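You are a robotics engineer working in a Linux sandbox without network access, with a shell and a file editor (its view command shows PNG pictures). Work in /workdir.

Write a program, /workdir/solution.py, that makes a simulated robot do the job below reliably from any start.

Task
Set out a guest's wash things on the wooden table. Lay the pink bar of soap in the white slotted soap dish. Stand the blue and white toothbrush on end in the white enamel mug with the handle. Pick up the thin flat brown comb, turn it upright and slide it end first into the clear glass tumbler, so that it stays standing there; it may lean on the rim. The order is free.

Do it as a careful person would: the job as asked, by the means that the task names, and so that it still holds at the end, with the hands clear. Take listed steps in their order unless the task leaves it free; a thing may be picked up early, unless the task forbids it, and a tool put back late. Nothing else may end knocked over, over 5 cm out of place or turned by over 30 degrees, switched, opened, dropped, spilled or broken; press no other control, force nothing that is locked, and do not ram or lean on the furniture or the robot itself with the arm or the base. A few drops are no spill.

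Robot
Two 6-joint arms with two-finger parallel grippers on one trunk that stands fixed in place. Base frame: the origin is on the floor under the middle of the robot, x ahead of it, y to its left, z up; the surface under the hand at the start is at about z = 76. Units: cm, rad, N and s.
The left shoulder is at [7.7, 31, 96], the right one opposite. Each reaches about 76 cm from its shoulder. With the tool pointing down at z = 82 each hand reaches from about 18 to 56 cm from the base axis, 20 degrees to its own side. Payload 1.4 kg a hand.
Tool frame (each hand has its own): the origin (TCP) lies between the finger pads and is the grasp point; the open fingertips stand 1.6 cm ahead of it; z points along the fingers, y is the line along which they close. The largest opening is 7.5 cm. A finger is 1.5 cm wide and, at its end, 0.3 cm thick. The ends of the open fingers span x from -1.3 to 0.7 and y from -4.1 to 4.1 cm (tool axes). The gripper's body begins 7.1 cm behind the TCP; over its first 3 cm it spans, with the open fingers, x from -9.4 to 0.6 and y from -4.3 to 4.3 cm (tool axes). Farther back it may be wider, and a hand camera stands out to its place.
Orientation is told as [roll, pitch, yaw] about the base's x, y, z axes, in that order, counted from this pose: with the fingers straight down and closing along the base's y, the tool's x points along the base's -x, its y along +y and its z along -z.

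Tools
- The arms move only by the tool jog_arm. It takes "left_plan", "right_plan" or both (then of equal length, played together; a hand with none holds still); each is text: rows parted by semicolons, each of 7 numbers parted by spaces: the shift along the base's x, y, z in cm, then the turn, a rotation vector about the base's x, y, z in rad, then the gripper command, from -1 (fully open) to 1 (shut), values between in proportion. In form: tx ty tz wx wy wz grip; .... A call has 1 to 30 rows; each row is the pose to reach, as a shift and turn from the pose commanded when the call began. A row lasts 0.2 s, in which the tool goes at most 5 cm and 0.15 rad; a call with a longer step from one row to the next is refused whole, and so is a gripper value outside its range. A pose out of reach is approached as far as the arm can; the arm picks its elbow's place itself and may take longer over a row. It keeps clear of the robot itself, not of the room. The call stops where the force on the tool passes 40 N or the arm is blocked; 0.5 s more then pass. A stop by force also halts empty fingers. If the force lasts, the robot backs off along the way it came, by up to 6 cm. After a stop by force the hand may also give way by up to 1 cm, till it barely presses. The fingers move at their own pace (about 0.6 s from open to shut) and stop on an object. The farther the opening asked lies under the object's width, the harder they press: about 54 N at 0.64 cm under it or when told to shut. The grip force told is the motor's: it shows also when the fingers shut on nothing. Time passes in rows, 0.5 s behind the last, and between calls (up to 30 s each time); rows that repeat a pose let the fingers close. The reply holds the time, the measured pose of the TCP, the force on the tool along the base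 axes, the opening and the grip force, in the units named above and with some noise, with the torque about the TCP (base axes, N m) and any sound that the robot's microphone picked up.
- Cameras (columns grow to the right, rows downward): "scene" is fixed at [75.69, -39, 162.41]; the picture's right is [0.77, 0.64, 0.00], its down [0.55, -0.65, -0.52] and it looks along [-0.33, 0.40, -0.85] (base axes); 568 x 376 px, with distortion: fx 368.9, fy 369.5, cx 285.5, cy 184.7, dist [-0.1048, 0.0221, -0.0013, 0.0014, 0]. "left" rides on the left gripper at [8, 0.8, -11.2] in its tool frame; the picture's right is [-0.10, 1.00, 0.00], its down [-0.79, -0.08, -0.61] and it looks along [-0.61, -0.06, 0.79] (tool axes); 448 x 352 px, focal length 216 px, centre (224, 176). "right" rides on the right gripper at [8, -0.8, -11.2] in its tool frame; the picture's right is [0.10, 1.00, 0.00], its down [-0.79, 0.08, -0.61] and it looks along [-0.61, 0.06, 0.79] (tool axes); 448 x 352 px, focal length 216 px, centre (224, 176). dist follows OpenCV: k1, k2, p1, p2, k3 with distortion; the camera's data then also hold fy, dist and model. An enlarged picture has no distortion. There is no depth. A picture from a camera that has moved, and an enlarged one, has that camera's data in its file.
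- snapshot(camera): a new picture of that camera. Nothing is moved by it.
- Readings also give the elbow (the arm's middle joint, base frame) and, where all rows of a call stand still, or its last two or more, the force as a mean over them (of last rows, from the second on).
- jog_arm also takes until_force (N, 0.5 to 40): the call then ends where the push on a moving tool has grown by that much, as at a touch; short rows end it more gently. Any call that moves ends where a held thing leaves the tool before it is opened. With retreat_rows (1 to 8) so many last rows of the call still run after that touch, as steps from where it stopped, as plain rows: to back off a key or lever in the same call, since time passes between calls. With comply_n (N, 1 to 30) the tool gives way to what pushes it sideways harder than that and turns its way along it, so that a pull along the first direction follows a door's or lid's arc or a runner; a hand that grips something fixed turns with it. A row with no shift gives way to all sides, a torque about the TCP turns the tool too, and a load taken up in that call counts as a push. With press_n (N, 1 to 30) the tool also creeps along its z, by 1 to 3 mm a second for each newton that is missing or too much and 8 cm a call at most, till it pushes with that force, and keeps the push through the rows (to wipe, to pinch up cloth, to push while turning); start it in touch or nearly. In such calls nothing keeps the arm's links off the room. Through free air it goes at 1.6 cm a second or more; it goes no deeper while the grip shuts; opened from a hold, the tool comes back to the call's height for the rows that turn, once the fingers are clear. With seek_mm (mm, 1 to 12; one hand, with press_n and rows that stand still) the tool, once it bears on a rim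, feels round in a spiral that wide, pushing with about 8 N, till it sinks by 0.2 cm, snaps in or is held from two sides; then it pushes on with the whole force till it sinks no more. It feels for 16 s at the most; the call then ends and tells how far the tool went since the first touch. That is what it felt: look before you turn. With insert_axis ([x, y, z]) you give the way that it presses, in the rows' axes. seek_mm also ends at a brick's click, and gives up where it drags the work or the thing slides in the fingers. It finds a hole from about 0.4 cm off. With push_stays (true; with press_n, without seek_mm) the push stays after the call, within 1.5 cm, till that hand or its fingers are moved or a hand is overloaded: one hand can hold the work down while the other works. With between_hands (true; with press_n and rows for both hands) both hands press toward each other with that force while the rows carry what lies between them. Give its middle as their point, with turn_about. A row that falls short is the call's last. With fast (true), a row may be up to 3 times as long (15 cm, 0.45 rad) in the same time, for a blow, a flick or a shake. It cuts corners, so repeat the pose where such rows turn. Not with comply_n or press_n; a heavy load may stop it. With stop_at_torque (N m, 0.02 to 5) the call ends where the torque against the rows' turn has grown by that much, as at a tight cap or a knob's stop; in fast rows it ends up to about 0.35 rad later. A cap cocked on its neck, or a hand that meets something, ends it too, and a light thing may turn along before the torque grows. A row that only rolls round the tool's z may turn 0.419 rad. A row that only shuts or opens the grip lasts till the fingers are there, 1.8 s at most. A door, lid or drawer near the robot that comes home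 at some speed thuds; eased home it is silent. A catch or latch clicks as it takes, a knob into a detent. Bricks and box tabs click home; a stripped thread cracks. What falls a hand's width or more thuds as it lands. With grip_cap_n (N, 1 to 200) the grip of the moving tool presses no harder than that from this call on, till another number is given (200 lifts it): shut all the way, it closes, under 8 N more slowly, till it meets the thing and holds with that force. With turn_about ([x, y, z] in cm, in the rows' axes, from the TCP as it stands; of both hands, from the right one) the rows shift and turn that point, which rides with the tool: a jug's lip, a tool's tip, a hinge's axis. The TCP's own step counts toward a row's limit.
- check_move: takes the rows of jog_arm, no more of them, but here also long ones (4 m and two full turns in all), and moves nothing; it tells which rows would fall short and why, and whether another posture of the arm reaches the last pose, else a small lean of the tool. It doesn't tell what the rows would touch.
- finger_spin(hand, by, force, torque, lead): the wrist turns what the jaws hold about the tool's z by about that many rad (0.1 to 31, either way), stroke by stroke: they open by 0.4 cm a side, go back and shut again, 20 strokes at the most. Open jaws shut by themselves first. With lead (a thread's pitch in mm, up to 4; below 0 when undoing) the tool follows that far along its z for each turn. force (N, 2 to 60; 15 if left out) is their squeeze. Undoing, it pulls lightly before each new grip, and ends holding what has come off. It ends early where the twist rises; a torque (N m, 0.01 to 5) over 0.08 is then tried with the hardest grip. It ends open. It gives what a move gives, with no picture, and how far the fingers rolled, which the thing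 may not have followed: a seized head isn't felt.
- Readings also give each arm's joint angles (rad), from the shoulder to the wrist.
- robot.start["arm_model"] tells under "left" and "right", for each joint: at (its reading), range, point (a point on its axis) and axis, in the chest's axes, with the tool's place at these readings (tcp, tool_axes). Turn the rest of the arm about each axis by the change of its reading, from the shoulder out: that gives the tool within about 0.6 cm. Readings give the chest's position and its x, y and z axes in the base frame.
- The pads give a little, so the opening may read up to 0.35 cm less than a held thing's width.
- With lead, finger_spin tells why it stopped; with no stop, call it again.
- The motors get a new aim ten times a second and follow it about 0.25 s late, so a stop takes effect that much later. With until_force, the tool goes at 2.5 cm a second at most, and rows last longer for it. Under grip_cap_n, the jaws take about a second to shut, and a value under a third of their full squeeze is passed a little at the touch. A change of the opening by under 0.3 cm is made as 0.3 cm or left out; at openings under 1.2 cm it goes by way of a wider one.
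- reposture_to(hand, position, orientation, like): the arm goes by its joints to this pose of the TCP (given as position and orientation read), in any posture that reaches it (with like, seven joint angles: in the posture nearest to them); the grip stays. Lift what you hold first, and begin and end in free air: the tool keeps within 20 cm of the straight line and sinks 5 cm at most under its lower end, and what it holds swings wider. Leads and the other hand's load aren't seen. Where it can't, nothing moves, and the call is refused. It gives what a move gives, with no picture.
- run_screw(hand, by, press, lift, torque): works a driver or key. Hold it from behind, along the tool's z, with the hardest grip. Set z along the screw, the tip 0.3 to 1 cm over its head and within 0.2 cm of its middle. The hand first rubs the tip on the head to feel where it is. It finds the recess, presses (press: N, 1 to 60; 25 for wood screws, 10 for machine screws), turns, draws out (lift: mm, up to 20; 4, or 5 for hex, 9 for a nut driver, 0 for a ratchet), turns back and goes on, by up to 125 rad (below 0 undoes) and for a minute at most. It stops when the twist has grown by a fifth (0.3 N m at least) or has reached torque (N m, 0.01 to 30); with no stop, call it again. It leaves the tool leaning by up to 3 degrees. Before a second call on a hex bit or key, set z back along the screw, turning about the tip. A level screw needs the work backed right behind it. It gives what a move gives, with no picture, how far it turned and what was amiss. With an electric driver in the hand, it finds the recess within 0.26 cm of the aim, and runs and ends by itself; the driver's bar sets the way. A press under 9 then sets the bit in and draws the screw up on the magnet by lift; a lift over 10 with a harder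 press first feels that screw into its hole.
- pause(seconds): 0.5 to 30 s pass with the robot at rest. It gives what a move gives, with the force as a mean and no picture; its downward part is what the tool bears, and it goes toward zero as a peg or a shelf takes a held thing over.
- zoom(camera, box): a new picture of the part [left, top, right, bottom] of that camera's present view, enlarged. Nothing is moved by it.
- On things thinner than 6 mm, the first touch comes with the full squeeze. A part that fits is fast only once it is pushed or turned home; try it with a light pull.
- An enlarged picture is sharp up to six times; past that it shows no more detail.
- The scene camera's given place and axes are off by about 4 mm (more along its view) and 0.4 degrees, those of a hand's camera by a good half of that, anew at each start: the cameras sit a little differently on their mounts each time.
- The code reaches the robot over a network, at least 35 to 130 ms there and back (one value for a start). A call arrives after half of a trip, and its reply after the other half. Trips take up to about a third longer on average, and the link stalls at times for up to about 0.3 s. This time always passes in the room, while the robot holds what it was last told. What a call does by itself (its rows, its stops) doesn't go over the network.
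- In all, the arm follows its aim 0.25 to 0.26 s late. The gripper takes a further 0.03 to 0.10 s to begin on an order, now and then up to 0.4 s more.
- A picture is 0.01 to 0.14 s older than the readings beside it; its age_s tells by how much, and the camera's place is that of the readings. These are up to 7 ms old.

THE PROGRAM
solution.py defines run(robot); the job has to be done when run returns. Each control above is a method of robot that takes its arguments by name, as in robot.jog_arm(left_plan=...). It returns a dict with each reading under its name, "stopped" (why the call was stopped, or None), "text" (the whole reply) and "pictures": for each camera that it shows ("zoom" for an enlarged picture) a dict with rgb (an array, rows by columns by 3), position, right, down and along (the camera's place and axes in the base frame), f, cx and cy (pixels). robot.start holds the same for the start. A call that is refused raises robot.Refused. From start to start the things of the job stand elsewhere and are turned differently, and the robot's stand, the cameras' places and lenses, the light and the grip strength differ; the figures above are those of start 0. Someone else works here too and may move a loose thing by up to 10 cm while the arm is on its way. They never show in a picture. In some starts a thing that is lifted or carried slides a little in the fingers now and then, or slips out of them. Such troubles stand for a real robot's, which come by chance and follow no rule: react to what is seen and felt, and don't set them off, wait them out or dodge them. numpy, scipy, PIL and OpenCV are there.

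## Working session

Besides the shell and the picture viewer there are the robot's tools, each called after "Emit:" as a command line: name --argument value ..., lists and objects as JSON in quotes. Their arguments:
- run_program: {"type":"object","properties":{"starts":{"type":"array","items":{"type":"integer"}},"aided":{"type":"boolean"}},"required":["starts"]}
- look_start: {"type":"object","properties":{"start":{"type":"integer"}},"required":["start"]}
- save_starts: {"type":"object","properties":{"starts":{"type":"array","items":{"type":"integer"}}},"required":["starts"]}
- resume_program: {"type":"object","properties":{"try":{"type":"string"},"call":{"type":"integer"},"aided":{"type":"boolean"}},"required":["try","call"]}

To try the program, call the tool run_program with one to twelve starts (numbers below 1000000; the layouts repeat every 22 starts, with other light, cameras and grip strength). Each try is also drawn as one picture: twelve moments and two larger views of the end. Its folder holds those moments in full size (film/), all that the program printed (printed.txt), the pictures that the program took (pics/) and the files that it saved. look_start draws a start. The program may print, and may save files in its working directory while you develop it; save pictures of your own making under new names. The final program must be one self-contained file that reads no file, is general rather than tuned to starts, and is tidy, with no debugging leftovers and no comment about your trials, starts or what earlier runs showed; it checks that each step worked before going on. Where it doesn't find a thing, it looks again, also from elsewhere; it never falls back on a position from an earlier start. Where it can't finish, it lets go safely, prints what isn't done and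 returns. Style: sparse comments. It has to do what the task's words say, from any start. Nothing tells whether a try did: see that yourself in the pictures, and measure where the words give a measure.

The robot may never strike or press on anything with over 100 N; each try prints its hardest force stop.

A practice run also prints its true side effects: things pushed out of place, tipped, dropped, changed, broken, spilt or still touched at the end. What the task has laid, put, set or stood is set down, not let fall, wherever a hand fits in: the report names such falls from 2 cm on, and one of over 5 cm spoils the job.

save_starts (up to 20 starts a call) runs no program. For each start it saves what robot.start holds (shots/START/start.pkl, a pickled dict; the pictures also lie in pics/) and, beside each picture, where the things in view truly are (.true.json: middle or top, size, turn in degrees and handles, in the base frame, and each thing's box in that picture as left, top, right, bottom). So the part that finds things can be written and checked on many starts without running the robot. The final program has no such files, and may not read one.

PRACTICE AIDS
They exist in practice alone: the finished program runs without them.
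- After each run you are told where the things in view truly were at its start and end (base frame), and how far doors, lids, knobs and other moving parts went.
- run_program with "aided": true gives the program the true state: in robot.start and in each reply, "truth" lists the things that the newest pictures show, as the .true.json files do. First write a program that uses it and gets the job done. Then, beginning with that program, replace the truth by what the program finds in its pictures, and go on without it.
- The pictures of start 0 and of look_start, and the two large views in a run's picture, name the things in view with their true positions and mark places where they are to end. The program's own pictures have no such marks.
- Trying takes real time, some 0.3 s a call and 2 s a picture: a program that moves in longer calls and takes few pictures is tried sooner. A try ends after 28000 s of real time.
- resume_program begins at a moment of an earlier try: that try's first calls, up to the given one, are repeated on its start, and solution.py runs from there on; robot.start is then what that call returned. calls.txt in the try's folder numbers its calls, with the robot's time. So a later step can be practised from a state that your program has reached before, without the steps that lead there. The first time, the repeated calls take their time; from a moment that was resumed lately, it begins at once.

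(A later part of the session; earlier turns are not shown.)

```bash
cd /workdir && cat src/a_geom.py src/b_view.py src/c_find.py
```

```text
"""Lay the soap in its dish, stand the toothbrush in the mug and the comb in the tumbler.

The scene camera maps the table. Hand pictures are matched to the wood grain of that map, which
calibrates the arms. Lengths are in cm, poses are 4 x 4 matrices in the frame of the map.
"""
import copy
import re
from collections import namedtuple
from contextlib import suppress

import cv2
import numpy as np
from scipy import ndimage, optimize
from scipy.sparse import csgraph
from scipy.spatial.transform import Rotation

TABLE = 76.0
SIDES = {"left": 1.0, "right": -1.0}
UP = np.array([0.0, 0.0, 1.0])
DOWN = np.diag([-1.0, 1.0, -1.0, 1.0])
FULL_GAP = 7.5

JOINT_LOW = np.array([-2.583, -1.536, 0.035, -1.536, 0.035, -2.059])
JOINT_HIGH = np.array([3.019, 2.059, 3.054, 1.536, 3.107, 2.059])
UPPER_ARM, FOREARM, ELBOW_BEND, WRIST_LINK = 26.4, np.hypot(24.5, 6.0), np.arctan2(6.0, 24.5), 7.4
WRIST_TO_TCP = np.array([4.4, 0.0, 16.63])
LINK_BALLS, HAND_END = 17, 71
FINGER_TIP = np.array([[0.6, 0.0, 1.55], [-0.7, 0.0, 1.55]])


class Trouble(Exception):
    """A step did not work out."""


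class Stopped(Trouble):
    """A move ended early."""


class Unsure(Trouble):
    """The cameras do not show enough to go on with the load."""


class Hopeless(Trouble):
    """Trying the same step again would not help."""


# ---------------------------------------------------------------- geometry

def pose(position=(0.0, 0.0, 0.0), rotation=np.eye(3)):
    position, rotation = np.asarray(position, float), np.asarray(rotation, float)
    out = np.zeros(np.broadcast_shapes(position.shape[:-1], rotation.shape[:-2]) + (4, 4))
    out[..., :3, :3], out[..., :3, 3], out[..., 3, 3] = rotation, position, 1.0
    return out


def shift(x=0.0, y=0.0, z=0.0):
    return pose(np.stack(np.broadcast_arrays(x, y, z), -1))


def turn(axis, angle):
    angle = np.asarray(angle, float)
    vectors = angle.reshape(-1, 1) * np.eye(3)["xyz".index(axis)]
    return pose(rotation=Rotation.from_rotvec(vectors).as_matrix().reshape(angle.shape + (3, 3)))


def inverse(t):
    r = np.swapaxes(t[..., :3, :3], -1, -2)
    return pose(-(r @ t[..., :3, 3:])[..., 0], r)


def apply(t, points):
    return points @ np.swapaxes(t[..., :3, :3], -1, -2) + t[..., None, :3, 3]


def from_vector(v):
    return pose(v[..., :3], Rotation.from_rotvec(v[..., 3:]).as_matrix())


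def difference(a, b):
    """Shift and turn, about the fixed axes, that lead from pose b to pose a."""
    r = a[..., :3, :3] @ np.swapaxes(b[..., :3, :3], -1, -2)
    return np.concatenate([a[..., :3, 3] - b[..., :3, 3], Rotation.from_matrix(r).as_rotvec()], -1)


def displaced(t, v):
    return pose(t[:3, 3] + v[..., :3], Rotation.from_rotvec(v[..., 3:]).as_matrix() @ t[:3, :3])


def between(a, b, count):
    return displaced(a, np.linspace(0, 1, count + 1)[1:, None] * difference(b, a))


def grid(*axes):
    return np.stack(np.meshgrid(*axes, indexing="ij"), -1).reshape(-1, len(axes)).astype(float)


def norm(v):
    return np.linalg.norm(v, axis=-1)


# ---------------------------------------------------------------- kinematics

def chain(side, q):
    """Tool pose and the balls (centres, radii) that cover the links."""
    sin, cos = (lambda a: np.sin(a)[..., None]), (lambda a: np.cos(a)[..., None])
    swing, bend, roll = -side * q[..., 0], side * (q[..., 4] - np.pi / 2), -side * q[..., 5]
    out = cos(swing) * [1, 0, 0] + sin(swing) * [0, 1, 0]
    across = np.cross(UP, out)
    slope = q[..., 1] + q[..., 2]
    pitch = slope - np.pi / 2 + q[..., 3]
    shoulder = np.array([6.0, 30.0 * side, 96.0]) + 2.0 * out
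    elbow = shoulder + UPPER_ARM * (sin(q[..., 1]) * out + cos(q[..., 1]) * UP)
    wrist = elbow + FOREARM * (sin(slope - ELBOW_BEND) * out + cos(slope - ELBOW_BEND) * UP)
    link, inward = cos(pitch) * out - sin(pitch) * UP, -sin(pitch) * out - cos(pitch) * UP
    centre = wrist + WRIST_LINK * link
    z = cos(bend) * link + sin(bend) * across
    x = cos(roll) * inward + sin(roll) * np.cross(z, inward)
    rotation = np.stack([x, np.cross(z, x), z], -1)
    knee = wrist - 21.0 * (sin(slope) * out + cos(slope) * UP)
    balls = [(shoulder - 7.0 * UP - 2.0 * out, 4.5)]
    balls += [(shoulder + (elbow - shoulder) * t, 4.6) for t in np.linspace(0, 1, 6)]
    balls += [(knee + (wrist - knee) * t, 4.3) for t in np.linspace(0, 1, 6)]
    balls += [(centre - 4.5 * inward, 4.3), (centre, 3.7), (centre + 3.5 * z, 3.2), (centre + 6.5 * z, 3.2)]
    return (pose(centre + rotation @ WRIST_TO_TCP, rotation),
            np.stack([b[0] for b in balls], -2), np.array([b[1] for b in balls]))


def solve(side, tool):
    """Joint angles for a tool pose, and the room (rad) that is left to the nearest limit."""
    x, y, z = (tool[..., :3, i] for i in range(3))
    centre = tool[..., :3, 3] - tool[..., :3, :3] @ WRIST_TO_TCP - [6.0, 30.0 * side, 96.0]
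    swing = np.arctan2(centre[..., 1], centre[..., 0])
    c, s = np.cos(swing), np.sin(swing)
    pitch = np.arctan2(-z[..., 2], z[..., 0] * c + z[..., 1] * s)
    bend = np.arcsin(np.clip(z[..., 1] * c - z[..., 0] * s, -1, 1))
    reach = norm(centre[..., :2]) - 2.0 - WRIST_LINK * np.cos(pitch)
    rise = centre[..., 2] + WRIST_LINK * np.sin(pitch)
    fold = np.arccos(np.clip((reach ** 2 + rise ** 2 - UPPER_ARM ** 2 - FOREARM ** 2)
                             / (2 * UPPER_ARM * FOREARM), -1, 1))
    lift = np.arctan2(reach, rise) - np.arctan2(FOREARM * np.sin(fold), UPPER_ARM + FOREARM * np.cos(fold))
    inward = np.stack([-np.sin(pitch) * c, -np.sin(pitch) * s, -np.cos(pitch)], -1)
    roll = np.arctan2(-(inward * y).sum(-1), (inward * x).sum(-1))
    q = np.stack([-side * swing, lift, fold + ELBOW_BEND, pitch - lift - fold - ELBOW_BEND + np.pi / 2,
                  np.pi / 2 + side * bend, -side * roll], -1)
    room = np.minimum(q - JOINT_LOW, JOINT_HIGH - q).min(-1)
    return q, np.minimum(room, 0.6 * (fold - 0.2))


def hand_balls(gap):
    """Balls (centres, radii) in the tool frame that cover the fingers, the gripper and its camera."""
    finger = [(0.3, 1.15, 0.35), (-0.4, 1.15, 0.35), (0.2, 0.2, 0.45), (-1.1, 0.2, 0.45), (0.1, -1.0, 0.55),
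              (-1.0, -1.0, 0.55), (-2.1, -1.0, 0.55), (-0.1, -2.4, 0.8), (-1.6, -2.4, 0.8), (-3.1, -2.4, 0.8),
              (-0.4, -4.2, 1.15), (-2.4, -4.2, 1.15), (-4.4, -4.2, 1.15), (-0.4, -6.2, 1.6), (-3.0, -6.2, 1.6),
              (-5.6, -6.0, 1.6), (-8.2, -6.7, 1.6)]
    balls = [(x, s * (gap / 2 + 0.8 * r - 0.12), z, r) for x, z, r in finger for s in (-1, 1)]
    balls += [(x, y, -8.2, 1.7) for x in (-8.2, -5.7, -3.1, -0.6) for y in (-3.3, -1.1, 1.1, 3.3)]
    balls += [(8.7, 0.0, -12.1, 2.2), (5.4, 0.0, -12.3, 1.4), (2.7, 0.0, -12.3, 1.4), (0.0, 0.0, -12.3, 1.4)]
    balls = np.array(balls)
    return balls[:, :3], balls[:, 3]


# ---------------------------------------------------------------- pictures

def blur(image, sigma):
    return cv2.GaussianBlur(image, (0, 0), sigma)


def disc(size):
    return cv2.getStructuringElement(cv2.MORPH_ELLIPSE, (size, size))


def ramp(value, low, high):
    return np.clip((value - low) / (high - low), 0.0, 1.0)


def wood_mask(rgb):
    r, g, b = cv2.split(blur(rgb, 1.2) + 2.0)
    hue = (g - b) / np.maximum(r - b, 1.0)
    return ((r - b) / r > 0.25) & (hue > 0.28) & (hue < 0.78) & (r > 25)


def grain_of(rgb):
    """Log brightness, with a good part of the white glare taken out."""
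    return np.log(np.maximum(rgb @ np.float32([0.6, 0.4, -0.5]), 0.0) + 8.0)


class View:
    """A picture, the pose of its camera, the pixels that the robot does not hide and how far each one sees."""

    def __init__(self, picture):
        self.rgb = np.asarray(picture["rgb"], np.float32)
        axes = np.stack([picture["right"], picture["down"], picture["along"]], 1)
        self.camera = pose(picture["position"], Rotation.from_matrix(axes).as_matrix())
        self.focal = np.array([picture["f"], picture.get("fy", picture["f"])])
        self.centre = np.array([picture["cx"], picture["cy"]]) - 0.5
        self.radial = picture.get("dist", (0.0, 0.0))[:2]
        self.size = np.array(self.rgb.shape[1::-1])
        self.clear = np.ones(self.rgb.shape[:2], np.float32)
        self.sight = 999 * self.clear

    def project(self, points):
        d = (points - self.camera[:3, 3]) @ self.camera[:3, :3]
        xy = d[..., :2] / np.maximum(d[..., 2:], 1e-2)
        if any(self.radial):
            r2 = np.minimum((xy ** 2).sum(-1, keepdims=True), 1.5)
            xy = xy * (1 + self.radial[0] * r2 + self.radial[1] * r2 ** 2)
        return np.where(d[..., 2:] > 0.5, np.clip(self.centre + self.focal * xy, -9e3, 9e3), -9e3), d[..., 2]

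    def sample(self, image, points):
        uv = self.project(points)[0].astype(np.float32)
        return cv2.remap(image, uv, None, cv2.INTER_LINEAR)

    def shows(self, points):
        """Which of the points lie in the picture and not behind an arm."""
        return self.sample(self.sight, points[None])[0] > np.abs(self.project(points)[1])

    def hide(self, centres, radii):
        d = (centres - self.camera[:3, 3]) @ self.camera[:3, :3]
        ahead = (norm(d) > radii + 1.5) & (d[:, 2] > 0)
        d, radii, rays = d[ahead].astype(np.float32), radii[ahead], self.rays(2)
        hit = (rays / norm(rays)[..., None]) @ d.T > np.sqrt(norm(d) ** 2 - (1.08 * radii) ** 2)
        hidden = cv2.dilate(hit.any(-1).astype(np.uint8), disc(3))
        sight = np.where(hit & (radii > 1.65), d[:, 2], np.float32(999)).min(-1, initial=999)
        self.clear = self.clear * (1 - cv2.resize(hidden, tuple(self.size), interpolation=cv2.INTER_NEAREST))
        self.sight = np.minimum(self.sight, cv2.resize(sight, tuple(self.size), interpolation=cv2.INTER_NEAREST))

    def rays(self, step, pad=0):
        u, v = np.meshgrid(*[(np.arange(-pad, n // step + pad) + 0.5) * step - 0.5 for n in self.size])
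        return np.dstack([(u - self.centre[0]) / self.focal[0], (v - self.centre[1]) / self.focal[1],
                          np.ones_like(u)]).astype(np.float32)


class Area:
    """A level rectangle of square cells; rows run along x and columns along y."""

    def __init__(self, low, high, cell):
        self.low, self.cell = np.array(low, float), cell
        self.shape = tuple(np.ceil((np.array(high) - self.low) / cell).astype(int))

    def points(self, z):
        xy = np.stack(np.indices(self.shape), -1) * self.cell + self.low
        return np.dstack([xy, np.full(self.shape, z)])

    def pixels(self, points):
        return ((points[..., :2] - self.low) / self.cell)[..., ::-1].astype(np.float32)

    def flatten(self, views, z):
        """The views laid onto the plane at height z, and how sharply (0 to 1) they show each cell."""
        total, weight, sharp = np.zeros(self.shape + (3,), np.float32), *np.zeros((2,) + self.shape, np.float32)
        row, column = np.indices(self.shape, np.float32)
        for view in views:
            plane = inverse(view.camera)[:3] @ [[0, self.cell, self.low[0]], [self.cell, 0, self.low[1]],
                                                [0, 0, z], [0, 0, 1]]
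            lens = np.array([[view.focal[0], 0, view.centre[0]], [0, view.focal[1], view.centre[1]], [0, 0, 1]])
            inner = cv2.distanceTransform(np.pad(view.clear, 1).astype(np.uint8), cv2.DIST_L2, 3)[1:-1, 1:-1]
            seen = cv2.warpPerspective(np.dstack([view.rgb, ramp(inner, 1, 20)]), lens @ plane, self.shape[::-1],
                                       flags=cv2.INTER_LINEAR | cv2.WARP_INVERSE_MAP)
            a, b, c = plane[2].astype(np.float32)
            depth = a * column + b * row + c
            cover = seen[..., 3] * (depth > 2)
            detail = float(view.focal[0] * max(view.camera[2, 3] - z, 0)) / np.maximum(depth, 2) ** 2
            total += seen[..., :3] * cover[..., None]
            weight += cover
            sharp = np.maximum(sharp, ramp(detail, 1.5, 5.5) * (cover > 0.02))
        return total / np.maximum(weight, 1e-6)[..., None], sharp


WORK_LOW, WORK_HIGH = (8.0, -62.0), (90.0, 60.0)


# ---------------------------------------------------------------- camera pose from the wood grain

def band_pass(image, mask, fine, coarse):
    mask = mask.astype(np.float32)

    def mean(values, sigma):
        return blur(values * mask, sigma) / (blur(mask, sigma) + 1e-4)

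    detail = (mean(image, fine) - mean(image, coarse)) * mask
    power = mean(detail ** 2, 2 * coarse)
    return detail / np.sqrt(power + 0.5 * (power * mask).sum() / (mask.sum() + 1) + 1e-9)


def shrink(image, mask, step):
    size = (image.shape[1] // step, image.shape[0] // step)
    weight = cv2.resize(mask, size, interpolation=cv2.INTER_AREA)
    return cv2.resize(image * mask, size, interpolation=cv2.INTER_AREA) / np.maximum(weight, 1e-3), weight > 0.7


def bare_wood(rgb, seen, size):
    mask = cv2.morphologyEx((wood_mask(rgb) & seen).astype(np.uint8), cv2.MORPH_OPEN, disc(2 * size - 1))
    return cv2.erode(mask, disc(size)).astype(np.float32)


class GrainMap:
    def __init__(self, views):
        self.area = Area(WORK_LOW, WORK_HIGH, 0.1)
        rgb, seen = self.area.flatten(views, TABLE)
        mask = bare_wood(rgb, seen > 0, 5)
        layers = np.dstack([grain_of(rgb) * mask, mask])
        self.levels = {step: blur(layers, 0.75 * step) for step in (1, 2, 4)}

    def render(self, camera, rays, step):
        d = rays @ camera[:3, :3].T.astype(np.float32)
        depth = (TABLE - camera[2, 3]) / np.minimum(d[..., 2], -0.05)
        seen = cv2.remap(self.levels[step], self.area.pixels(camera[:3, 3] + depth[..., None] * d), None,
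                         cv2.INTER_LINEAR)
        return seen[..., 0] / np.maximum(seen[..., 1], 1e-3), (seen[..., 1] > 0.7) & (d[..., 2] < -0.3), depth

    def align(self, view, grain, mask, camera, step, rounds, doubt):
        """Gauss-Newton steps on the camera's pose; gives the pose, the match and its uncertainty."""
        image, mask = shrink(grain, mask, step)
        rays, fine = view.rays(step), {4: 0.9, 2: 1.0, 1: 1.2}[step]
        prior = np.diag(1 / (doubt * np.repeat([1.5, 0.07], 3)) ** 2)
        for _ in range(rounds):
            model, covered, depth = self.render(camera, rays, step)
            both = mask & covered
            use = cv2.erode(both.astype(np.uint8), disc(3), borderValue=0) > 0
            if use.sum() * step ** 2 < 5000:
                return camera, 0.0, np.inf
            seen, model = (band_pass(i, both, fine, 4 * fine) for i in (image, model))
            gy, gx = (g[use] * view.focal[0] / step for g in np.gradient(model))
            ray, seen, model = rays[use], seen[use], model[use]
            match = float(seen @ model / np.sqrt((seen @ seen) * (model @ model) + 1e-9))
            normal = np.stack([gx, gy, -gx * ray[:, 0] - gy * ray[:, 1]], 1) * max(match, 0.5)
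            jacobian = np.hstack([normal / depth[use][:, None], np.cross(ray, normal)]).astype(float)
            error = seen - model * max(match, 0.5)
            weight = 1 / (1 + error ** 2)
            weight /= np.mean(weight * error ** 2) * 12 * fine ** 2
            moved = difference(inverse(view.camera) @ camera, np.eye(4))
            hessian = (jacobian.T * weight) @ jacobian + prior
            change = 1.3 * np.linalg.solve(hessian, (jacobian.T * weight) @ error - prior @ moved)
            camera = camera @ from_vector(change)
            if norm(change[:3]) < 0.006 * step and norm(change[3:]) < 0.0003 * step:
                break
        return camera, match, np.sqrt(np.trace(np.linalg.inv(hessian)[:3, :3]))

    def register(self, view, span):
        """The real pose of a camera that is turned by up to span degrees from view.camera, or None."""
        grain, mask = grain_of(view.rgb), bare_wood(view.rgb, view.clear > 0, 3)
        image, used = shrink(grain, mask, 4)
        image, pad = band_pass(image, used, 0.9, 3.5), 24
        used[::2, 1::2] = used[1::2, ::2] = False
        if used.sum() < 200:
            return None
        model, covered, _ = self.render(view.camera, view.rays(4, pad), 4)
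        model = np.dstack([band_pass(model, covered, 0.9, 3.5), covered.astype(np.float32)])
        tilts = np.arange(-span, span + 0.1)
        turns = np.radians(grid(tilts, tilts, 1.75 * np.arange(-(span // 2.5), span // 2.5 + 0.1)))
        rays, seen, scores = view.rays(4)[used], image[used], []
        for part in np.array_split(turns, len(turns) // 400 + 1):
            d = rays @ Rotation.from_rotvec(-part).as_matrix().astype(np.float32)
            uv = d[..., :2] / d[..., 2:] * view.focal / 4 + (view.centre + 0.5) / 4 + pad - 0.5
            value, cover = cv2.split(cv2.remap(model, uv.astype(np.float32), None, cv2.INTER_LINEAR))
            scores.append(value @ seen * np.sqrt(cover.mean(1) / ((value ** 2).sum(1) * (cover @ seen ** 2) + 1e-6)))
        scores, found = np.concatenate(scores), []
        for _ in range(4):
            best = turns[np.argmax(scores)]
            found.append(self.align(view, grain, mask, view.camera @ from_vector(np.r_[0, 0, 0, best]), 4, 12, 1.0))
            scores[norm(turns - best) < 0.05] = -1
        starts = [(max(found, key=lambda f: f[1])[0], 1.0), (self.align(view, grain, mask, view.camera, 4, 8, 0.1)[0], 0.2)]
        found = [self.align(view, grain, mask, self.align(view, grain, mask, camera, 2, 12, doubt)[0], 1, 6, 1.0)
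                 for camera, doubt in starts]
        camera, match, spread = max(found, key=lambda f: f[1])
        return camera if match > 0.42 and spread < 0.25 else None


class Calibration:
    """Joint offsets, the map's offset from the base frame and the hand camera's mounting error."""

    SPREAD = np.repeat([0.012, 0.045, 0.7, 0.01, 0.17, 0.004], 3)
    NOISE = np.repeat([0.12, 0.005], 3)

    def __init__(self, side):
        self.side, self.samples = side, []
        self.set(np.zeros(18))

    def set(self, values):
        middle = shift(40.0, 0.0, TABLE)
        self.values, self.offsets = values, values[:6]
        self.frame = middle @ from_vector(values[6:12]) @ inverse(middle)
        self.mount = from_vector(values[12:])

    def tool(self, q):
        return self.frame @ chain(self.side, q + self.offsets)[0]

    def joints(self, tool):
        q, room = solve(self.side, inverse(self.frame) @ tool)
        q = q - self.offsets
        return q, np.minimum(room, np.minimum(q - JOINT_LOW, JOINT_HIGH - q).min(-1))

    def add(self, q, seen):
        """Refit with one more tool pose as seen by the hand camera; the newest counts most."""
        self.samples.append((q, seen))
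        angles, poses = (np.array(column) for column in zip(*self.samples))
        weight = np.r_[np.ones(len(angles) - 1), 2.5][:, None]

        def misfit(values):
            self.set(values)
            error = difference(poses, self.tool(angles) @ self.mount) / self.NOISE
            return np.r_[(weight * error / (1 + (error / 3) ** 2) ** 0.25).ravel(), values / self.SPREAD]

        self.set(optimize.least_squares(misfit, self.values, x_scale=self.SPREAD).x)


# ---------------------------------------------------------------- finding things

SOAP = np.array([8.7, 5.7, 3.0])
DISH = np.array([12.5, 9.0, 2.4])
COMB = np.array([17.5, 4.0, 0.4])
BRUSH = np.array([19.0, 1.5, 1.2])
WOOD = np.float32([1.0, 0.735, 0.42])


class Look:
    """Views from one camera at one moment, with the gains that give the wood its usual colour."""

    def __init__(self, views, gains=None):
        self.views, self.gains = views, gains
        if gains is None:
            wood = np.concatenate([v.rgb[wood_mask(v.rgb) & (v.clear > 0)][::7] for v in views])
            colour = np.median(wood, 0) if len(wood) > 300 else 125 * WOOD
            self.gains = np.clip(WOOD * colour[0] / colour, 0.9, 1.1) / colour[0]


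class Cues(dict):
    """Soft colour classes, edges and thin dark lines of a picture, each made when first asked for."""

    def __init__(self, rgb):
        super().__init__()
        self.rgb = blur(rgb, 0.8) + 0.02

    def __missing__(self, name):
        r, g, b = cv2.split(self.rgb)
        warmth, hue = (r - b) / r, (g - b) / np.maximum(r - b, 0.02)
        if name == "pink":
            value = ramp((b - g) / r, -0.1, -0.02) * ramp((r - g) / r, 0.1, 0.18) * ramp(g / r, 0.42, 0.52)
        elif name == "white":
            value = ramp(warmth, 0.3, 0.17) * ramp(g, 0.45, 0.7) * ramp(abs(g - r) / r, 0.22, 0.12)
        elif name == "blue":
            value = ramp((b - r) / b, 0.05, 0.28) * ramp((b - g) / b, 0.05, 0.18) * ramp(b, 0.12, 0.25)
        elif name == "brown":
            value = ramp(warmth, 0.53, 0.42) * ramp(warmth, 0.06, 0.16) * ramp(r, 1.15, 0.9) * ramp(hue, 0.85, 0.65)
        elif name == "wood":
            value = ramp(warmth + 0.25 * ramp(r, 0.8, 1.2), 0.38, 0.52) * ramp(abs(hue - 0.55), 0.3, 0.2)
        else:
            kind, part = name.rsplit(" ", 1)
            a, c, floor = self.slopes(kind, r, g, b)
            size = np.hypot(a, c) + floor
            self[kind + " 0"], self[kind + " 1"] = a / size, c / size
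            return self[name]
        self[name] = value
        return value

    @staticmethod
    def slopes(kind, r, g, b):
        if kind == "line":
            level = blur(np.log(r + g), 0.8)
            xx, yy, xy = (cv2.Sobel(level, -1, *order, scale=0.25) for order in ((0, 2), (2, 0), (1, 1)))
            darker = 2 * ramp(blur(r + g, 5), 0.45, 0.75) - 1  # a rim is lighter than a black ground
            return (xx - yy) * darker, 2 * xy * darker, 0.012
        if kind == "streak":
            x, y = (cv2.Sobel(np.log(r + g), -1, *order, scale=0.125) for order in ((0, 1), (1, 0)))
            return blur(x * x - y * y, 1.2), blur(2 * x * y, 1.2), 0.3 * blur(x * x + y * y, 1.2) + 2e-4
        level = {"pale edge": lambda: -np.log(b), "dull edge": lambda: np.log(np.maximum(r - b, 0) + 0.08),
                 "pink edge": lambda: (2 * g - r - b) / r}[kind]()
        return *(cv2.Sobel(blur(level, 0.8), -1, *order, scale=0.125) for order in ((0, 1), (1, 0))), 0.03


def outline(length, width, corner, count=72):
    """Evenly spread points on a rounded rectangle, and their outward normals."""
    angles = np.concatenate([np.linspace(k, k + 1, 12) for k in range(4)] + [[4]]) * np.pi / 2
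    signs = np.repeat([(1, 1), (-1, 1), (-1, -1), (1, -1), (1, 1)], [12, 12, 12, 12, 1], 0)
    dense = signs * [length / 2 - corner, width / 2 - corner] + corner * np.c_[np.cos(angles), np.sin(angles)]
    way = np.r_[0, np.cumsum(norm(np.diff(dense, axis=0)))]
    at = (np.arange(count) + 0.5) * way[-1] / count
    angles = np.interp(at, way, angles)
    return np.c_[np.interp(at, way, dense[:, 0]), np.interp(at, way, dense[:, 1])], np.c_[np.cos(angles), np.sin(angles)]


def patch(x0, x1, half_width):
    return grid(np.linspace(x0, x1, int((x1 - x0) / 0.45) + 2), np.linspace(-half_width, half_width, int(half_width / 0.3) + 2))


def circle(radius):
    return outline(2 * radius, 2 * radius, radius)


class Pattern:
    """What a thing looks like in the plane at its height: colour regions, and edges or lines round it."""

    def __init__(self, height, period, least, regions, *contours):
        self.z, self.period, self.least = TABLE + height, period, least
        self.regions, self.contours = regions, contours

    def probes(self, yaw, with_contours=True):
        """(cue, points, weights) for the thing turned by yaw."""
        spin = np.array([[np.cos(yaw), np.sin(yaw)], [-np.sin(yaw), np.cos(yaw)]])
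        out = [(cue, points @ spin, np.full(len(points), weight / len(points))) for cue, points, weight in self.regions]
        for kind, (points, normals), weight in self.contours * with_contours:
            angle = (np.arctan2(normals[:, 1], normals[:, 0]) + yaw) * (1 if kind.endswith("edge") else 2)
            out += [(f"{kind} {i}", points @ spin, part(angle) * weight / len(points))
                    for i, part in enumerate((np.cos, np.sin))]
        return out


def glass_pattern():
    """A rim through which the ground looks as it does beside it."""
    inside, beside = np.r_[circle(3.2)[0], circle(1.8)[0]], circle(5.3)[0]
    return Pattern(9.1, 0, 0.6, [("white", inside, -0.3), ("white", beside, 0.3), ("wood", inside, 0.3),
                                  ("wood", beside, -0.3), ("pink", inside, -0.6), ("blue", circle(3.6)[0], -0.5)],
                   ("line", circle(3.89), 0.35), ("streak", circle(3.89), 0.9))


def brush_pattern():
    beside = np.r_[patch(-9, 9, 0) + [0, 1.5], patch(-9, 9, 0) - [0, 1.5]]
    return Pattern(0.6, 2 * np.pi, 0.6, [
        ("blue", patch(-6.8, -0.4, 0.35), 0.6), ("white", np.r_[patch(-9.1, -7.6, 0.2), patch(0.5, 9, 0.1)], 0.4),
        ("blue", np.r_[beside, patch(-9.5, -7.6, 0.2), patch(0.5, 4, 0.1)], -0.8), ("white", beside, -0.3)])


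PATTERNS = {
    "soap": Pattern(1.6, np.pi, 0.6, [("pink", patch(-3.5, 3.5, 2.1), 0.8), ("pink", outline(11.5, 8.5, 3.5)[0], -0.8)],
                    ("pink edge", outline(8.8, 5.8, 2.0), 0.3)),
    "dish": Pattern(DISH[2], np.pi, 0.8, [("white", patch(-5, 5, 3.3), 0.5), ("pink", patch(-5, 5, 3.3), 0.45),
                                          ("white", outline(15.5, 12, 4)[0], -0.5)],
                    ("pale edge", outline(12.5, 9.0, 2.4), 0.7)),
    "toothbrush": brush_pattern(),
    "comb": Pattern(0.3, np.pi, 0.66, [("brown", patch(-8.2, 8.2, 1.5), 0.5), ("brown", outline(19.3, 5.8, 1)[0], -0.5)],
                    ("dull edge", outline(17.5, 3.9, 0.4), 0.7)),
    "mug": Pattern(7.9, 0, 0.72, [("white", circle(3.7)[0], 0.2), ("wood", circle(3.4)[0], -0.4),
                                  ("blue", np.r_[circle(3.2)[0], circle(5.4)[0]], -0.6)], ("line", circle(4.33), 1.0)),
    "tumbler": glass_pattern(),
}


def evidence(pattern, looks, area):
    """The pattern's cues in its plane, averaged over the looks."""
    maps, total = {probe[0]: 0.0 for probe in pattern.probes(0.0)}, 0.0
    for look in looks:
        rgb, sharp = area.flatten(look.views, pattern.z)
        cues, weight = Cues(rgb * look.gains), cv2.erode(sharp, disc(5))
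        maps = {name: value + cues[name] * weight for name, value in maps.items()}
        total = total + weight
    return {name: value / np.maximum(total, 0.5) for name, value in maps.items()}


def candidates(pattern, maps, area, count):
    """The best places (x, y, yaw) of a search over the whole area."""
    step = 3 if pattern.period else 1
    cell, yaws = area.cell * step, np.arange(0, pattern.period or 0.1, 0.105)
    small = {name: blur(value, 0.4 * step)[::step, ::step].copy() for name, value in maps.items()}
    half, scores = int((11.0 if pattern.period else 6.0) / cell), []
    for yaw in yaws:
        kernels = {}
        for cue, points, weights in pattern.probes(yaw, step == 1):
            index = np.round(points / cell).astype(int) + half
            np.add.at(kernels.setdefault(cue, np.zeros((2 * half + 1,) * 2, np.float32)), tuple(index.T), weights)
        scores.append(sum(cv2.filter2D(small[cue], -1, k, borderType=cv2.BORDER_CONSTANT) for cue, k in kernels.items()))
    best, which, out = np.max(scores, 0), np.argmax(scores, 0), []
    for _ in range(count):
        row, column = np.unravel_index(np.argmax(best), best.shape)
        out.append(np.r_[area.low + cell * np.array([row, column]), yaws[which[row, column]]])
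        cv2.circle(best, (int(column), int(row)), int(1.5 / cell), -9.0, -1)
    return out


def polish(pattern, maps, area, place):
    """Climb to the best score near a place."""
    for size in (0.25, 0.25, 0.1, 0.04):
        steps = grid(*[np.arange(-4, 5) * size] * 2)
        yaws = place[2] + (np.arange(-4, 5) * size / 7 if pattern.period else np.zeros(1))
        scores = np.array([sum(cv2.remap(maps[cue], area.pixels(points + (place[:2] + steps)[:, None]), None,
                                         cv2.INTER_LINEAR) @ weights for cue, points, weights in pattern.probes(yaw))
                           for yaw in yaws]) - 0.005 * norm(steps)
        i, j = np.unravel_index(np.argmax(scores), scores.shape)
        place = np.r_[place[:2] + steps[j], yaws[i]]
    return float(scores[i, j]), place


def search(name, looks, near=None, radius=20.0, taken=()):
    """Score and place (x, y, yaw) of the best match for a thing that lies or stands on the table."""
    pattern = PATTERNS[name]
    low, high = np.array([13.0, -52.0]), np.array([80.0, 50.0])
    if near is not None:
        near = np.clip(near, low, high)
        low, high = np.maximum(near - radius, low), np.minimum(near + radius, high)
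    area = Area(low, high, 0.15)
    maps = evidence(pattern, looks, area)
    found = [polish(pattern, maps, area, place) for place in candidates(pattern, maps, area, 4)]
    return max(((score * all(norm(place[:2] - spot) > 5 for spot in taken), place) for score, place in found),
               key=lambda match: match[0])
```

```bash
cd /workdir && cat src/d_fit.py src/d_world.py src/e_arm.py
```

```text
# ---------------------------------------------------------------- poses of things off the table

# A contour runs through points in the thing's plane, lies `radius` outside them and shows in the cue.
Contour = namedtuple("Contour", "cue weight points normals radius")


def flanks(cue, weight, xs, ys, radius=0.0):
    """The two sides of a long part whose half width is ys at xs."""
    x = np.linspace(xs[0], xs[-1], int((xs[-1] - xs[0]) / 0.5) + 2)
    normals = np.repeat([(0, 1), (0, -1)], len(x), 0)
    return Contour(cue, weight, np.c_[np.r_[x, x], np.tile(np.interp(x, xs, ys), 2) * normals[:, 1]], normals, radius)


def stroke(cue, weight, start, end, normal):
    points = np.linspace(start, end, int(norm(np.subtract(end, start)) / 0.5) + 4)
    return Contour(cue, weight, points, np.tile(normal, (len(points), 1)), 0.0)


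def comb_contours(spine):
    def along(cue, weight, y, normal):
        return stroke(cue, weight, (-8.5, y * spine), (8.5, y * spine), normal)

    return [along("edge", 0.3, 1.97, (0, 1)), along("teeth", 0.25, -1.95, (0, -spine)), along("teeth", 0.2, 0.27, (0, spine)),
            along("stripes", 0.25, -0.85, (0, 1)), stroke("edge", 0.08, (8.75, -1.7), (8.75, 1.7), (1, 0)),
            stroke("edge", 0.08, (-8.75, -1.7), (-8.75, 1.7), (1, 0))]


HANDLE = [-7.0, -4.5, -2.5, -0.3], [0.2, 0.23, 0.17, 0.02], 0.52
NECK = [0.2, 5.0, 6.5, 9.0], [0.12, 0.0, 0.24, 0.24], 0.37
SHAPES = {
    "soap": [[Contour(cue, 0.5, *outline(5.45, 2.3, 0.55, 48), 1.65) for cue in ("pink", "edge")]],
    "toothbrush": [[flanks("blue", 0.2, *HANDLE), flanks("edge", 0.35, *HANDLE),
                    flanks("white", 0.1, *NECK), flanks("edge", 0.15, *NECK),
                    flanks("white", 0.06, [-9.0, -7.4], [0.1, 0.2], 0.5),
                    stroke("blue", 0.1, (-0.1, -0.3), (-0.1, 0.3), (1, 0)),
                    stroke("blue", 0.05, (-7.2, -0.4), (-7.2, 0.4), (-1, 0)),
                    stroke("white", 0.04, (-9.5, -0.3), (-9.5, 0.3), (-1, 0))]],
    "comb": [comb_contours(1), comb_contours(-1)],
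}


class Edges(dict):
    """For a cue and a blur, a map of the direction (complex) and strength of the contours in a view."""

    def __init__(self, view, gains):
        super().__init__()
        self.view, self.cues = view, Cues(view.rgb * gains)
        level = blur(np.sqrt(view.rgb * gains + 0.02), 0.6)
        slope = self.slope(level)
        self.doubled, self.power = (slope ** 2).sum(-1), (abs(slope) ** 2).sum(-1)

    @staticmethod
    def slope(image):
        return cv2.Scharr(image, -1, 1, 0, scale=1 / 32) + 1j * cv2.Scharr(image, -1, 0, 1, scale=1 / 32)

    def __missing__(self, key):
        cue, sigma = key
        if cue in ("edge", "stripes"):
            doubled = np.dstack([self.doubled.real, self.doubled.imag]).astype(np.float32)
            power = blur(self.power.astype(np.float32), 2.0)[..., None]
            value = blur(doubled / (power + 4e-4) * (0.4 * sigma + 0.3) if cue == "edge" else -doubled / (power + 1e-3), sigma)
        else:
            slope = self.slope(blur(self.cues[cue], sigma)) * -2.5 * np.hypot(sigma, 1.0)
            value = np.dstack([slope.real, slope.imag]).astype(np.float32)
        self[key] = value
        return value

    def score(self, contours, poses, sigma, above):
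        """How well the contours show for each pose, and the share of them that lies in the picture."""
        view, total, share = self.view, 0.0, 0.0
        eye = inverse(poses)[:, None, :3] @ view.camera[:, 3]
        for cue, weight, points, normals, radius in contours:
            points = np.pad(points, ((0, 0), (0, 1)))
            ray = points - eye
            out = np.cross(np.c_[-normals[:, 1], normals[:, 0], 0 * normals[:, 0]], ray) * np.sign(ray[..., 2:])
            length = norm(out) / norm(ray)
            out /= norm(out)[..., None] + 1e-9
            (uv, depth), (beyond, _) = (view.project(apply(poses, points + out * r)) for r in (radius, radius + 0.1))
            length *= cv2.remap(view.sight, uv.astype(np.float32), None, cv2.INTER_NEAREST) > depth
            length *= apply(poses, points)[..., 2] > above
            way = (beyond - uv) @ [1, 1j]
            way /= abs(way) + 1e-9

            def sample(kind, away=0.0, twice=True):
                at = uv + away * np.dstack([way.real, way.imag])
                value = cv2.remap(self[kind, sigma], at.astype(np.float32), None, cv2.INTER_LINEAR) @ [1, 1j]
                return (value.conj() * way ** (1 + twice)).real

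            if cue == "teeth":
                value = np.maximum(sample("stripes", -1.0 - sigma), 0) - np.maximum(sample("stripes", 1.0 + sigma), 0)
            else:
                value = sample(cue, twice=cue in ("edge", "stripes"))
            total += weight * (np.clip(value, -0.3, 1.0) * length).mean(1)
            share += weight * length.mean(1)
        return total / (share + 0.1), share


def fit(name, looks, nominal, pivot, spread, seeds=None, above=0.0, more=()):
    """The match (0 to 1) and the pose that fit best; spread is how far it may shift and turn in the frame pivot."""
    near = apply(nominal, BALLS[name][0])
    edges = [Edges(view, look.gains) for look in looks if look for view in look.views if view.shows(near).any()]
    if not edges:
        return 0.0, nominal
    random, found = np.random.default_rng(0), []

    def poses(steps):
        return pivot @ from_vector(steps) @ inverse(pivot) @ nominal

    for shape in SHAPES[name]:
        contours = [*shape, *more]
        if seeds is None:
            steps = random.normal(size=(600, 6)) * spread * random.uniform(0.1, 1.4, (600, 1))
        else:
            steps = difference(inverse(pivot) @ seeds @ inverse(nominal) @ pivot, np.eye(4))
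        weights = np.array([e.score(contours, poses(steps[::7]), 3, above)[1].mean() for e in edges])
        for sigma, size in zip((5, 5, 3, 3, 3, 1.5, 1.5, 1.5, 0.8, 0.8, 0.8, 0.8, 0.8), 0.35 * 0.77 ** np.arange(13)):
            scores = weights @ [e.score(contours, poses(steps), sigma, above)[0] for e in edges]
            order = np.argsort(0.006 * ((steps / spread) ** 2).sum(1) - scores)[:20]
            best, (a, b) = steps[order], random.integers(0, 20, (2, 200))
            noise = random.normal(size=(200, 6)) * np.minimum(spread, [0.8, 0.8, 0.8, 0.15, 0.15, 0.25]) * size
            steps = np.r_[best, np.repeat(best, 10, 0) + 0.4 * (best[a] - best[b]) * random.integers(0, 2, (200, 1)) + noise]
        found.append((scores[order[0]] / max(weights.sum(), 0.3), poses(best[0])))
    return max(found, key=lambda f: f[0])


def fit_on_table(name, looks, where):
    more = [Contour("brown", 0.9, *outline(17.5, 3.9, 0.4), 0.0)] if name == "comb" else []
    return fit(name, looks, where, where, np.array([0.6, 0.5, 0.04, 0.01, 0.004, 0.2 if name == "soap" else 0.05]), more=more)


def fit_in_hand(name, looks, tool, held):
    """Small slides are the rule; a wide search over slides and swings between the pads has to match better."""
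    pads = tool @ shift(z=1.0)
    score, where = fit(name, looks, tool @ held, pads, np.array([0.7, 0.12, 0.25, 0.025, 0.2, 0.025]))
    swing, along, across = np.r_[grid(np.arange(-1.2, 1.21, 0.06), np.arange(-3.6, 3.7, 0.6), [-1.2, -0.6, 0, 0.5]),
                                 grid([-0.05, 0, 0.05], np.arange(-0.5, 0.5, 0.02) * SIZES[name][0], [0])].T
    seeds = pads @ turn("y", swing) @ shift(z=across - 1.0) @ held @ shift(along)
    wide = fit(name, looks, tool @ held, pads, np.array([3.5, 0.12, 1.8, 0.025, 0.6, 0.025]), seeds)
    score, where = wide if wide[0] > score + 0.04 else (score, where)
    return score, inverse(tool) @ where


def fit_in_home(name, looks, home):
    floor = shift(*home[:2, 3], TABLE + FLOORS[HOMES[name]])
    if name == "soap":
        nominal = floor @ shift(z=SOAP[2] / 2) @ pose(rotation=home[:3, :3])
        return fit(name, looks, nominal, nominal, np.array([1.5, 1.2, 0.5, 0.15, 0.15, 0.25]))
    upright = turn("y", -np.pi / 2) @ shift(SIZES[name][0] / 2)
    heading, tilt, skew = grid(np.arange(48) * np.pi / 24, np.radians(np.arange(0, 45, 4)), [0, -0.15, 0.15, -0.3, 0.3]).T
    foot = np.maximum(PLAY[name] - 7.8 * np.tan(tilt), -PLAY[name])
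    seeds = floor @ turn("z", heading) @ shift(PLAY[name]) @ turn("z", skew) @ shift(foot - PLAY[name]) @ turn("y", tilt) @ upright
    return fit(name, looks, floor @ upright, floor, np.array([3.0, 3.0, 0.15, 0.8, 0.8, 9.0]), seeds, TABLE + 9.0 * (name == "comb"))

# ---------------------------------------------------------------- obstacles

SIZES = {"soap": SOAP, "dish": DISH, "toothbrush": BRUSH, "comb": COMB,
         "mug": np.array([8.8, 8.8, 8.0]), "tumbler": np.array([8.0, 8.0, 9.2])}
HOMES = {"soap": "dish", "toothbrush": "mug", "comb": "tumbler"}
FLOORS = {"dish": 1.0, "mug": 0.4, "tumbler": 1.2}
BALLS = {"soap": (grid([-2.5, 0, 2.5], [-1.1, 1.1], [0]), 1.8),
         "toothbrush": (grid(np.linspace(-8.8, 8.8, 12), [0], [0]), 0.8),
         "comb": (grid(np.linspace(-8.1, 8.1, 10), [-1.3, 1.3], [0]), 0.8)}
MUG_HANDLE = 7.5
PLATFORM = shift(2.0, 0.0, 82.7), np.array([28.2, 86.6, 6.2])
MAST = shift(0.0, 0.0, 120.0), np.array([7.0, 7.0, 80.0])


def resting(name, place):
    """Pose of the middle of a thing that rests on the table at (x, y, yaw)."""
    return shift(place[0], place[1], TABLE + SIZES[name][2] / 2) @ turn("z", place[2])


def box_distance(points, where, size):
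    d = np.abs((points - where[:3, 3]) @ where[:3, :3]) - size / 2
    return norm(np.maximum(d, 0)) + np.minimum(d.max(-1), 0)


def prism_distance(sideways, points, height):
    """Distance to a solid that stands on the table, from the distance to its outline."""
    above = points[..., 2] - TABLE - height
    return np.hypot(np.maximum(sideways, 0), np.maximum(above, 0)) + np.minimum(np.maximum(sideways, above), 0)


def ball_distance(points, centres, radii):
    square = (points ** 2).sum(-1)[..., None] + (centres ** 2).sum(-1)[..., None, :] - 2 * points @ np.swapaxes(centres, -1, -2)
    return (np.sqrt(np.maximum(square, 0)) - radii).min(-1)


def blocked(eyes, points, centres, radii):
    """The share of the points that the balls hide from each eye."""
    ray = (points - eyes[..., None, :])[..., None, :]
    to_ball = (centres - eyes[..., None, :])[..., None, :, :]
    along = np.clip((to_ball * ray).sum(-1) / (ray ** 2).sum(-1), 0, 1)
    return (norm(along[..., None] * ray - to_ball) < radii).any(-1).mean(-1)


class World:
    """The six things of the job as simple solids, and all else on the table as a distance field."""

    def __init__(self):
        self.things, self.area = {}, Area(WORK_LOW, WORK_HIGH, 1.0)
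        ahead = self.area.points(0)[..., 0]
        self.heights, self.top = np.select([ahead > 68, ahead > 14], [22.0, 9.5]), ahead > 18
        self.update(0.0)

    def update(self, margin):
        """Rebuild the field, taking the table to be bare within the margin round each known thing."""
        heights = self.heights.copy()
        for name in self.things:
            heights[self.distance_to(name, self.area.points(TABLE + 0.5)) < margin] = 0
        heights = ndimage.grey_opening(heights, 3)
        solid = np.arange(48) < heights[..., None]
        solid[0, 0, 0] = True
        self.field = ndimage.distance_transform_edt(~solid) - 1.0
        return heights

    def carve(self, looks):
        """Space is free wherever a camera sees bare wood through it."""
        levels = np.arange(0.0, 27.0, 1.5)
        points = np.concatenate([self.area.points(TABLE + z) for z in levels])
        woods, seen = 0, 0
        for look in looks:
            masks = [cv2.morphologyEx((Cues(v.rgb * look.gains)["wood"] > 0.6) * v.clear, cv2.MORPH_CLOSE, disc(3))
                     for v in look.views]
            woods += np.any([v.sample(cv2.erode(m, disc(5)), points) > 0.9 for v, m in zip(look.views, masks)], 0)
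            seen += np.any([v.sample(v.clear, self.area.points(TABLE)) > 0.9 for v in look.views], 0)
        woods = woods.reshape((len(levels),) + self.area.shape)
        woods[-1] = 1
        labels = ndimage.label(ndimage.binary_opening(woods[0], disc(7)))[0]
        wood = np.argwhere(labels == np.argmax(np.bincount(labels.ravel())[1:]) + 1)[:, ::-1]
        top = np.zeros(self.area.shape, np.uint8)
        cv2.fillConvexPoly(top, cv2.convexHull(np.r_[wood, wood + [0, 30]].astype(np.int32)), 1)
        self.top = ndimage.binary_erosion(top, iterations=2, border_value=1) & (self.area.points(0)[..., 0] > 18)
        self.heights = np.maximum(levels[np.argmax(woods > 0, 0)], 4.0 * (woods[0] < 0.3 * seen)) * self.top
        self.heights = self.update(3.0)

    def distance_to(self, name, points):
        if name == "table":
            return points[..., 2] - TABLE
        where, size = self.things[name], SIZES[name]
        if name == "dish":
            return prism_distance(box_distance(points, where, size - [4.8, 4.8, -999]) - 2.4, points, size[2])
        if name in FLOORS:
            radial = norm(points[..., :2] - where[:2, 3])
            body = prism_distance(radial - size[0] / 2, points, size[2])
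            return np.minimum(body, prism_distance(radial - MUG_HANDLE, points, size[2] - 0.9)) if name == "mug" else body
        return box_distance(points, where, size)

    def distance(self, points, skip=()):
        index = np.moveaxis(points - [*self.area.low, TABLE + 0.5], -1, 0)
        out = ndimage.map_coordinates(self.field, index, order=1, mode="nearest")
        out = np.hypot(np.maximum(out, 0), np.maximum(-index[0], 0)) + np.minimum(out, 0)
        for name in {"table", *self.things} - set(skip):
            out = np.minimum(out, self.distance_to(name, points))
        return out


# ---------------------------------------------------------------- moving the arms

PARK = np.array([-1.45, -0.15, 1.85, 1.2, np.pi / 2, 0.0])
JOINT_COST = np.array([1.0, 1.0, 0.8, 0.5, 0.5, 0.3])
ROW_LIMIT = 30


class Arm:
    def __init__(self, rig, name):
        self.rig, self.name, self.side = rig, name, SIDES[name]
        self.calibration = Calibration(self.side)
        self.aim, self.opening = self.read(), min(self.gap, FULL_GAP)
        self.shunned = []  # tool poses at which something went wrong
        self.load = None  # name and pose in the tool frame of the thing that is held

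    def read(self):
        position, angles = (self.rig.reading[f"{self.name}_{key}"] for key in ("position", "orientation"))
        return pose(position, Rotation.from_euler("xyz", angles).as_matrix()) @ DOWN

    @property
    def q(self):
        return solve(self.side, self.read())[0]

    @property
    def tool(self):
        return self.calibration.tool(self.q)

    @property
    def gap(self):
        return self.rig.reading[self.name + "_finger_gap"]

    def balls(self, q, gap, load=None):
        """Centres and radii in the map: first the links, then the hand, then the load."""
        tool, links, link_radii = chain(self.side, q + self.calibration.offsets)
        hand, hand_radii = hand_balls(gap)
        centres, radii = [links, apply(tool, hand)], [link_radii, hand_radii]
        if load:
            points, radius = BALLS[load[0]]
            centres.append(apply(tool @ load[1], points))
            radii.append(np.full(len(points), radius))
        return apply(self.calibration.frame, np.concatenate(centres, -2)), np.concatenate(radii)

    def clearance(self, q, gap, load=None, touch=()):
        """Free space round each ball of the arm and its load; fingertips and load may meet what is in touch."""
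        centres, radii = self.balls(q, gap, load)
        world, bulky = self.rig.world, np.flatnonzero(radii[:HAND_END] > 1.0)
        skip = load[:1] if load else ()
        free = world.distance(centres, (*skip, *touch))
        for name in {"table", *world.things} & set(touch):
            free[..., bulky] = np.minimum(free[..., bulky], world.distance_to(name, centres[..., bulky, :]) + 0.5)
        for where, size in (PLATFORM, MAST):
            free = np.minimum(free, box_distance(centres, self.calibration.frame @ where, size))
        as_read = box_distance(apply(chain(self.side, q)[0], hand_balls(gap)[0]), *PLATFORM) - 0.3
        free[..., LINK_BALLS:HAND_END] = np.minimum(free[..., LINK_BALLS:HAND_END], as_read)
        other = self.rig.other(self)
        theirs, their_radii = other.balls(other.q, other.gap, other.load)
        some = np.r_[:LINK_BALLS, LINK_BALLS:HAND_END - 4:5, HAND_END - 4, HAND_END:len(theirs):2]
        free = np.minimum(free, ball_distance(centres, theirs[some], their_radii[some] + 1.5))
        free[..., 13:] = np.minimum(free[..., 13:], ball_distance(centres[..., 13:, :], centres[..., :6, :], radii[:6] + 0.8))
        free[..., LINK_BALLS:] = np.minimum(free[..., LINK_BALLS:], ball_distance(
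            centres[..., LINK_BALLS:, :], centres[..., 6:11, :], radii[6:11]))
        free[..., :2] = np.inf
        return free - radii

    def route(self, goal, margin=2.5):
        """Joint angles that lead to the goal through free space, or None."""
        def clearance(q):
            return self.clearance(q, max(self.gap, self.opening), self.load)

        start = self.q
        needed = np.minimum(margin, clearance(np.array([start, goal])).min(0) - 0.15)
        random = np.random.default_rng(0)
        for count, spread in ((0, 0.0), (120, 0.3), (250, 0.7)):
            vias = start + random.random((count, 1)) * (goal - start)
            vias += random.normal(size=(count, 6)) * random.uniform(0.3, 1.2, (count, 1)) * spread
            vias = vias[solve(self.side, chain(self.side, vias)[0])[1] > 0.05] if count else vias
            vias = vias[((vias > JOINT_LOW) & (vias < JOINT_HIGH)).all(1)]
            nodes = np.vstack([start, goal, vias[(clearance(vias) > needed).all(1)] if count else vias])
            costs, tested = norm((nodes[:, None] - nodes) * JOINT_COST) + 0.05, {}
            while len(tested) < 400:
                before = csgraph.dijkstra(costs, indices=1, return_predecessors=True)[1]
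                if before[0] < 0:
                    break
                legs = [(0, before[0])]
                while legs[-1][1] != 1:
                    legs.append((legs[-1][1], before[legs[-1][1]]))
                for i, j in legs:
                    if (i, j) not in tested:
                        tested[i, j] = np.linspace(nodes[i], nodes[j], int(costs[i, j] / 0.02) + 3)[1:]
                        if (clearance(tested[i, j]) < needed).any():
                            costs[i, j] = costs[j, i] = np.inf
                            break
                else:
                    return np.concatenate([tested[leg] for leg in legs])
        return None

    def send(self, poses, **options):
        """One call of jog_arm through poses as the motors read them; tells whether it ran through."""
        rows = np.c_[difference(np.asarray(poses), self.aim), np.full(len(poses), 1 - 2 * self.opening / FULL_GAP)]
        plan = ";".join(" ".join(f"{value:.4f}" for value in row) for row in rows)
        reply = self.rig.call("jog_arm", **{self.name + "_plan": plan}, **options)
        short = re.search(rf"out of reach[^:]*: row [\d, ]*\b{len(poses)}\b", reply["text"])
        self.aim = self.read() if short or reply["stopped"] else poses[-1]
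        return not reply["stopped"] and norm(difference(self.aim, poses[-1]) * np.repeat([1, 10], 3)) < 1.2

    def follow(self, path, step, **options):
        """Run along dense joint angles, by about step cm a row, with a soft start and stop."""
        poses = np.concatenate([[self.aim], chain(self.side, path)[0]])
        moves = difference(poses[1:], poses[:-1])
        way = np.r_[0, np.cumsum(np.maximum(norm(moves[:, :3]) / step, norm(moves[:, 3:]) / min(0.045 * step, 0.135)) + 1e-6)]
        rows = []
        for at in np.r_[np.linspace(0.4, way[-1] - 0.4, int(way[-1]) + 2) if way[-1] > 1 else [], way[-1]]:
            k = min(np.searchsorted(way, at, "right") - 1, len(moves) - 1)
            rows.append(displaced(poses[k], moves[k] * (at - way[k]) / (way[k + 1] - way[k])))
        for first in range(0, len(rows), ROW_LIMIT):
            part = rows[first:first + ROW_LIMIT]
            if not self.send(part, **options) and (self.rig.reading["stopped"] or not self.send(between(self.aim, part[-1], 4))):
                raise Stopped(f"the {self.name} arm was stopped: {self.rig.reading['stopped'] or 'out of reach'}")

    def travel(self, goal):
        path = self.route(goal)
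        path = self.route(goal, 1.0) if path is None else path
        if path is None:
            raise Trouble(f"there is no free way for the {self.name} arm")
        self.follow(path, 2.8 if self.load else 4.2)

    def line(self, *targets, step=1.5, **options):
        """Move the tool straight through the targets."""
        corners = [self.tool, *targets]
        poses = np.concatenate([between(a, b, int(norm(difference(a, b)) / 0.5) + 1) for a, b in zip(corners, corners[1:])])
        path, room = self.calibration.joints(poses)
        if room.min() < -0.02:
            raise Trouble(f"the {self.name} arm does not reach there")
        self.follow(path, step, **options)

    def settle(self, target, within=0.12, rounds=4):
        """Make up for friction and sag until the readings show the target."""
        wanted = chain(self.side, self.calibration.joints(target)[0])[0]
        for _ in range(rounds):
            error = np.clip(difference(wanted, self.read()), -np.repeat([1.5, 0.06], 3), np.repeat([1.5, 0.06], 3))
            if norm(error[:3]) < within and norm(error[3:]) < 0.07 * within:
                break
            if not self.send([displaced(self.aim, error)] * 2):
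                break

    def rest(self):
        self.send([self.aim])

    def set_fingers(self, opening, **options):
        self.opening = float(np.clip(opening, 0.0, FULL_GAP))
        self.send([self.aim] * 3, **options)


class Rig:
    def __init__(self, robot):
        self.robot, self.reading, self.world = robot, robot.start, World()
        self.arms = [Arm(self, name) for name in SIDES]
        self.overview = View(self.call("snapshot", camera="scene")["pictures"]["scene"])

    def other(self, arm):
        return self.arms[arm is self.arms[0]]

    def call(self, tool, **arguments):
        try:
            reply = getattr(self.robot, tool)(**arguments)
        except self.robot.Refused as refusal:
            raise Trouble(f"{tool} was refused: {refusal}") from refusal
        if "left_position" in reply:
            self.reading = reply
        return reply
```

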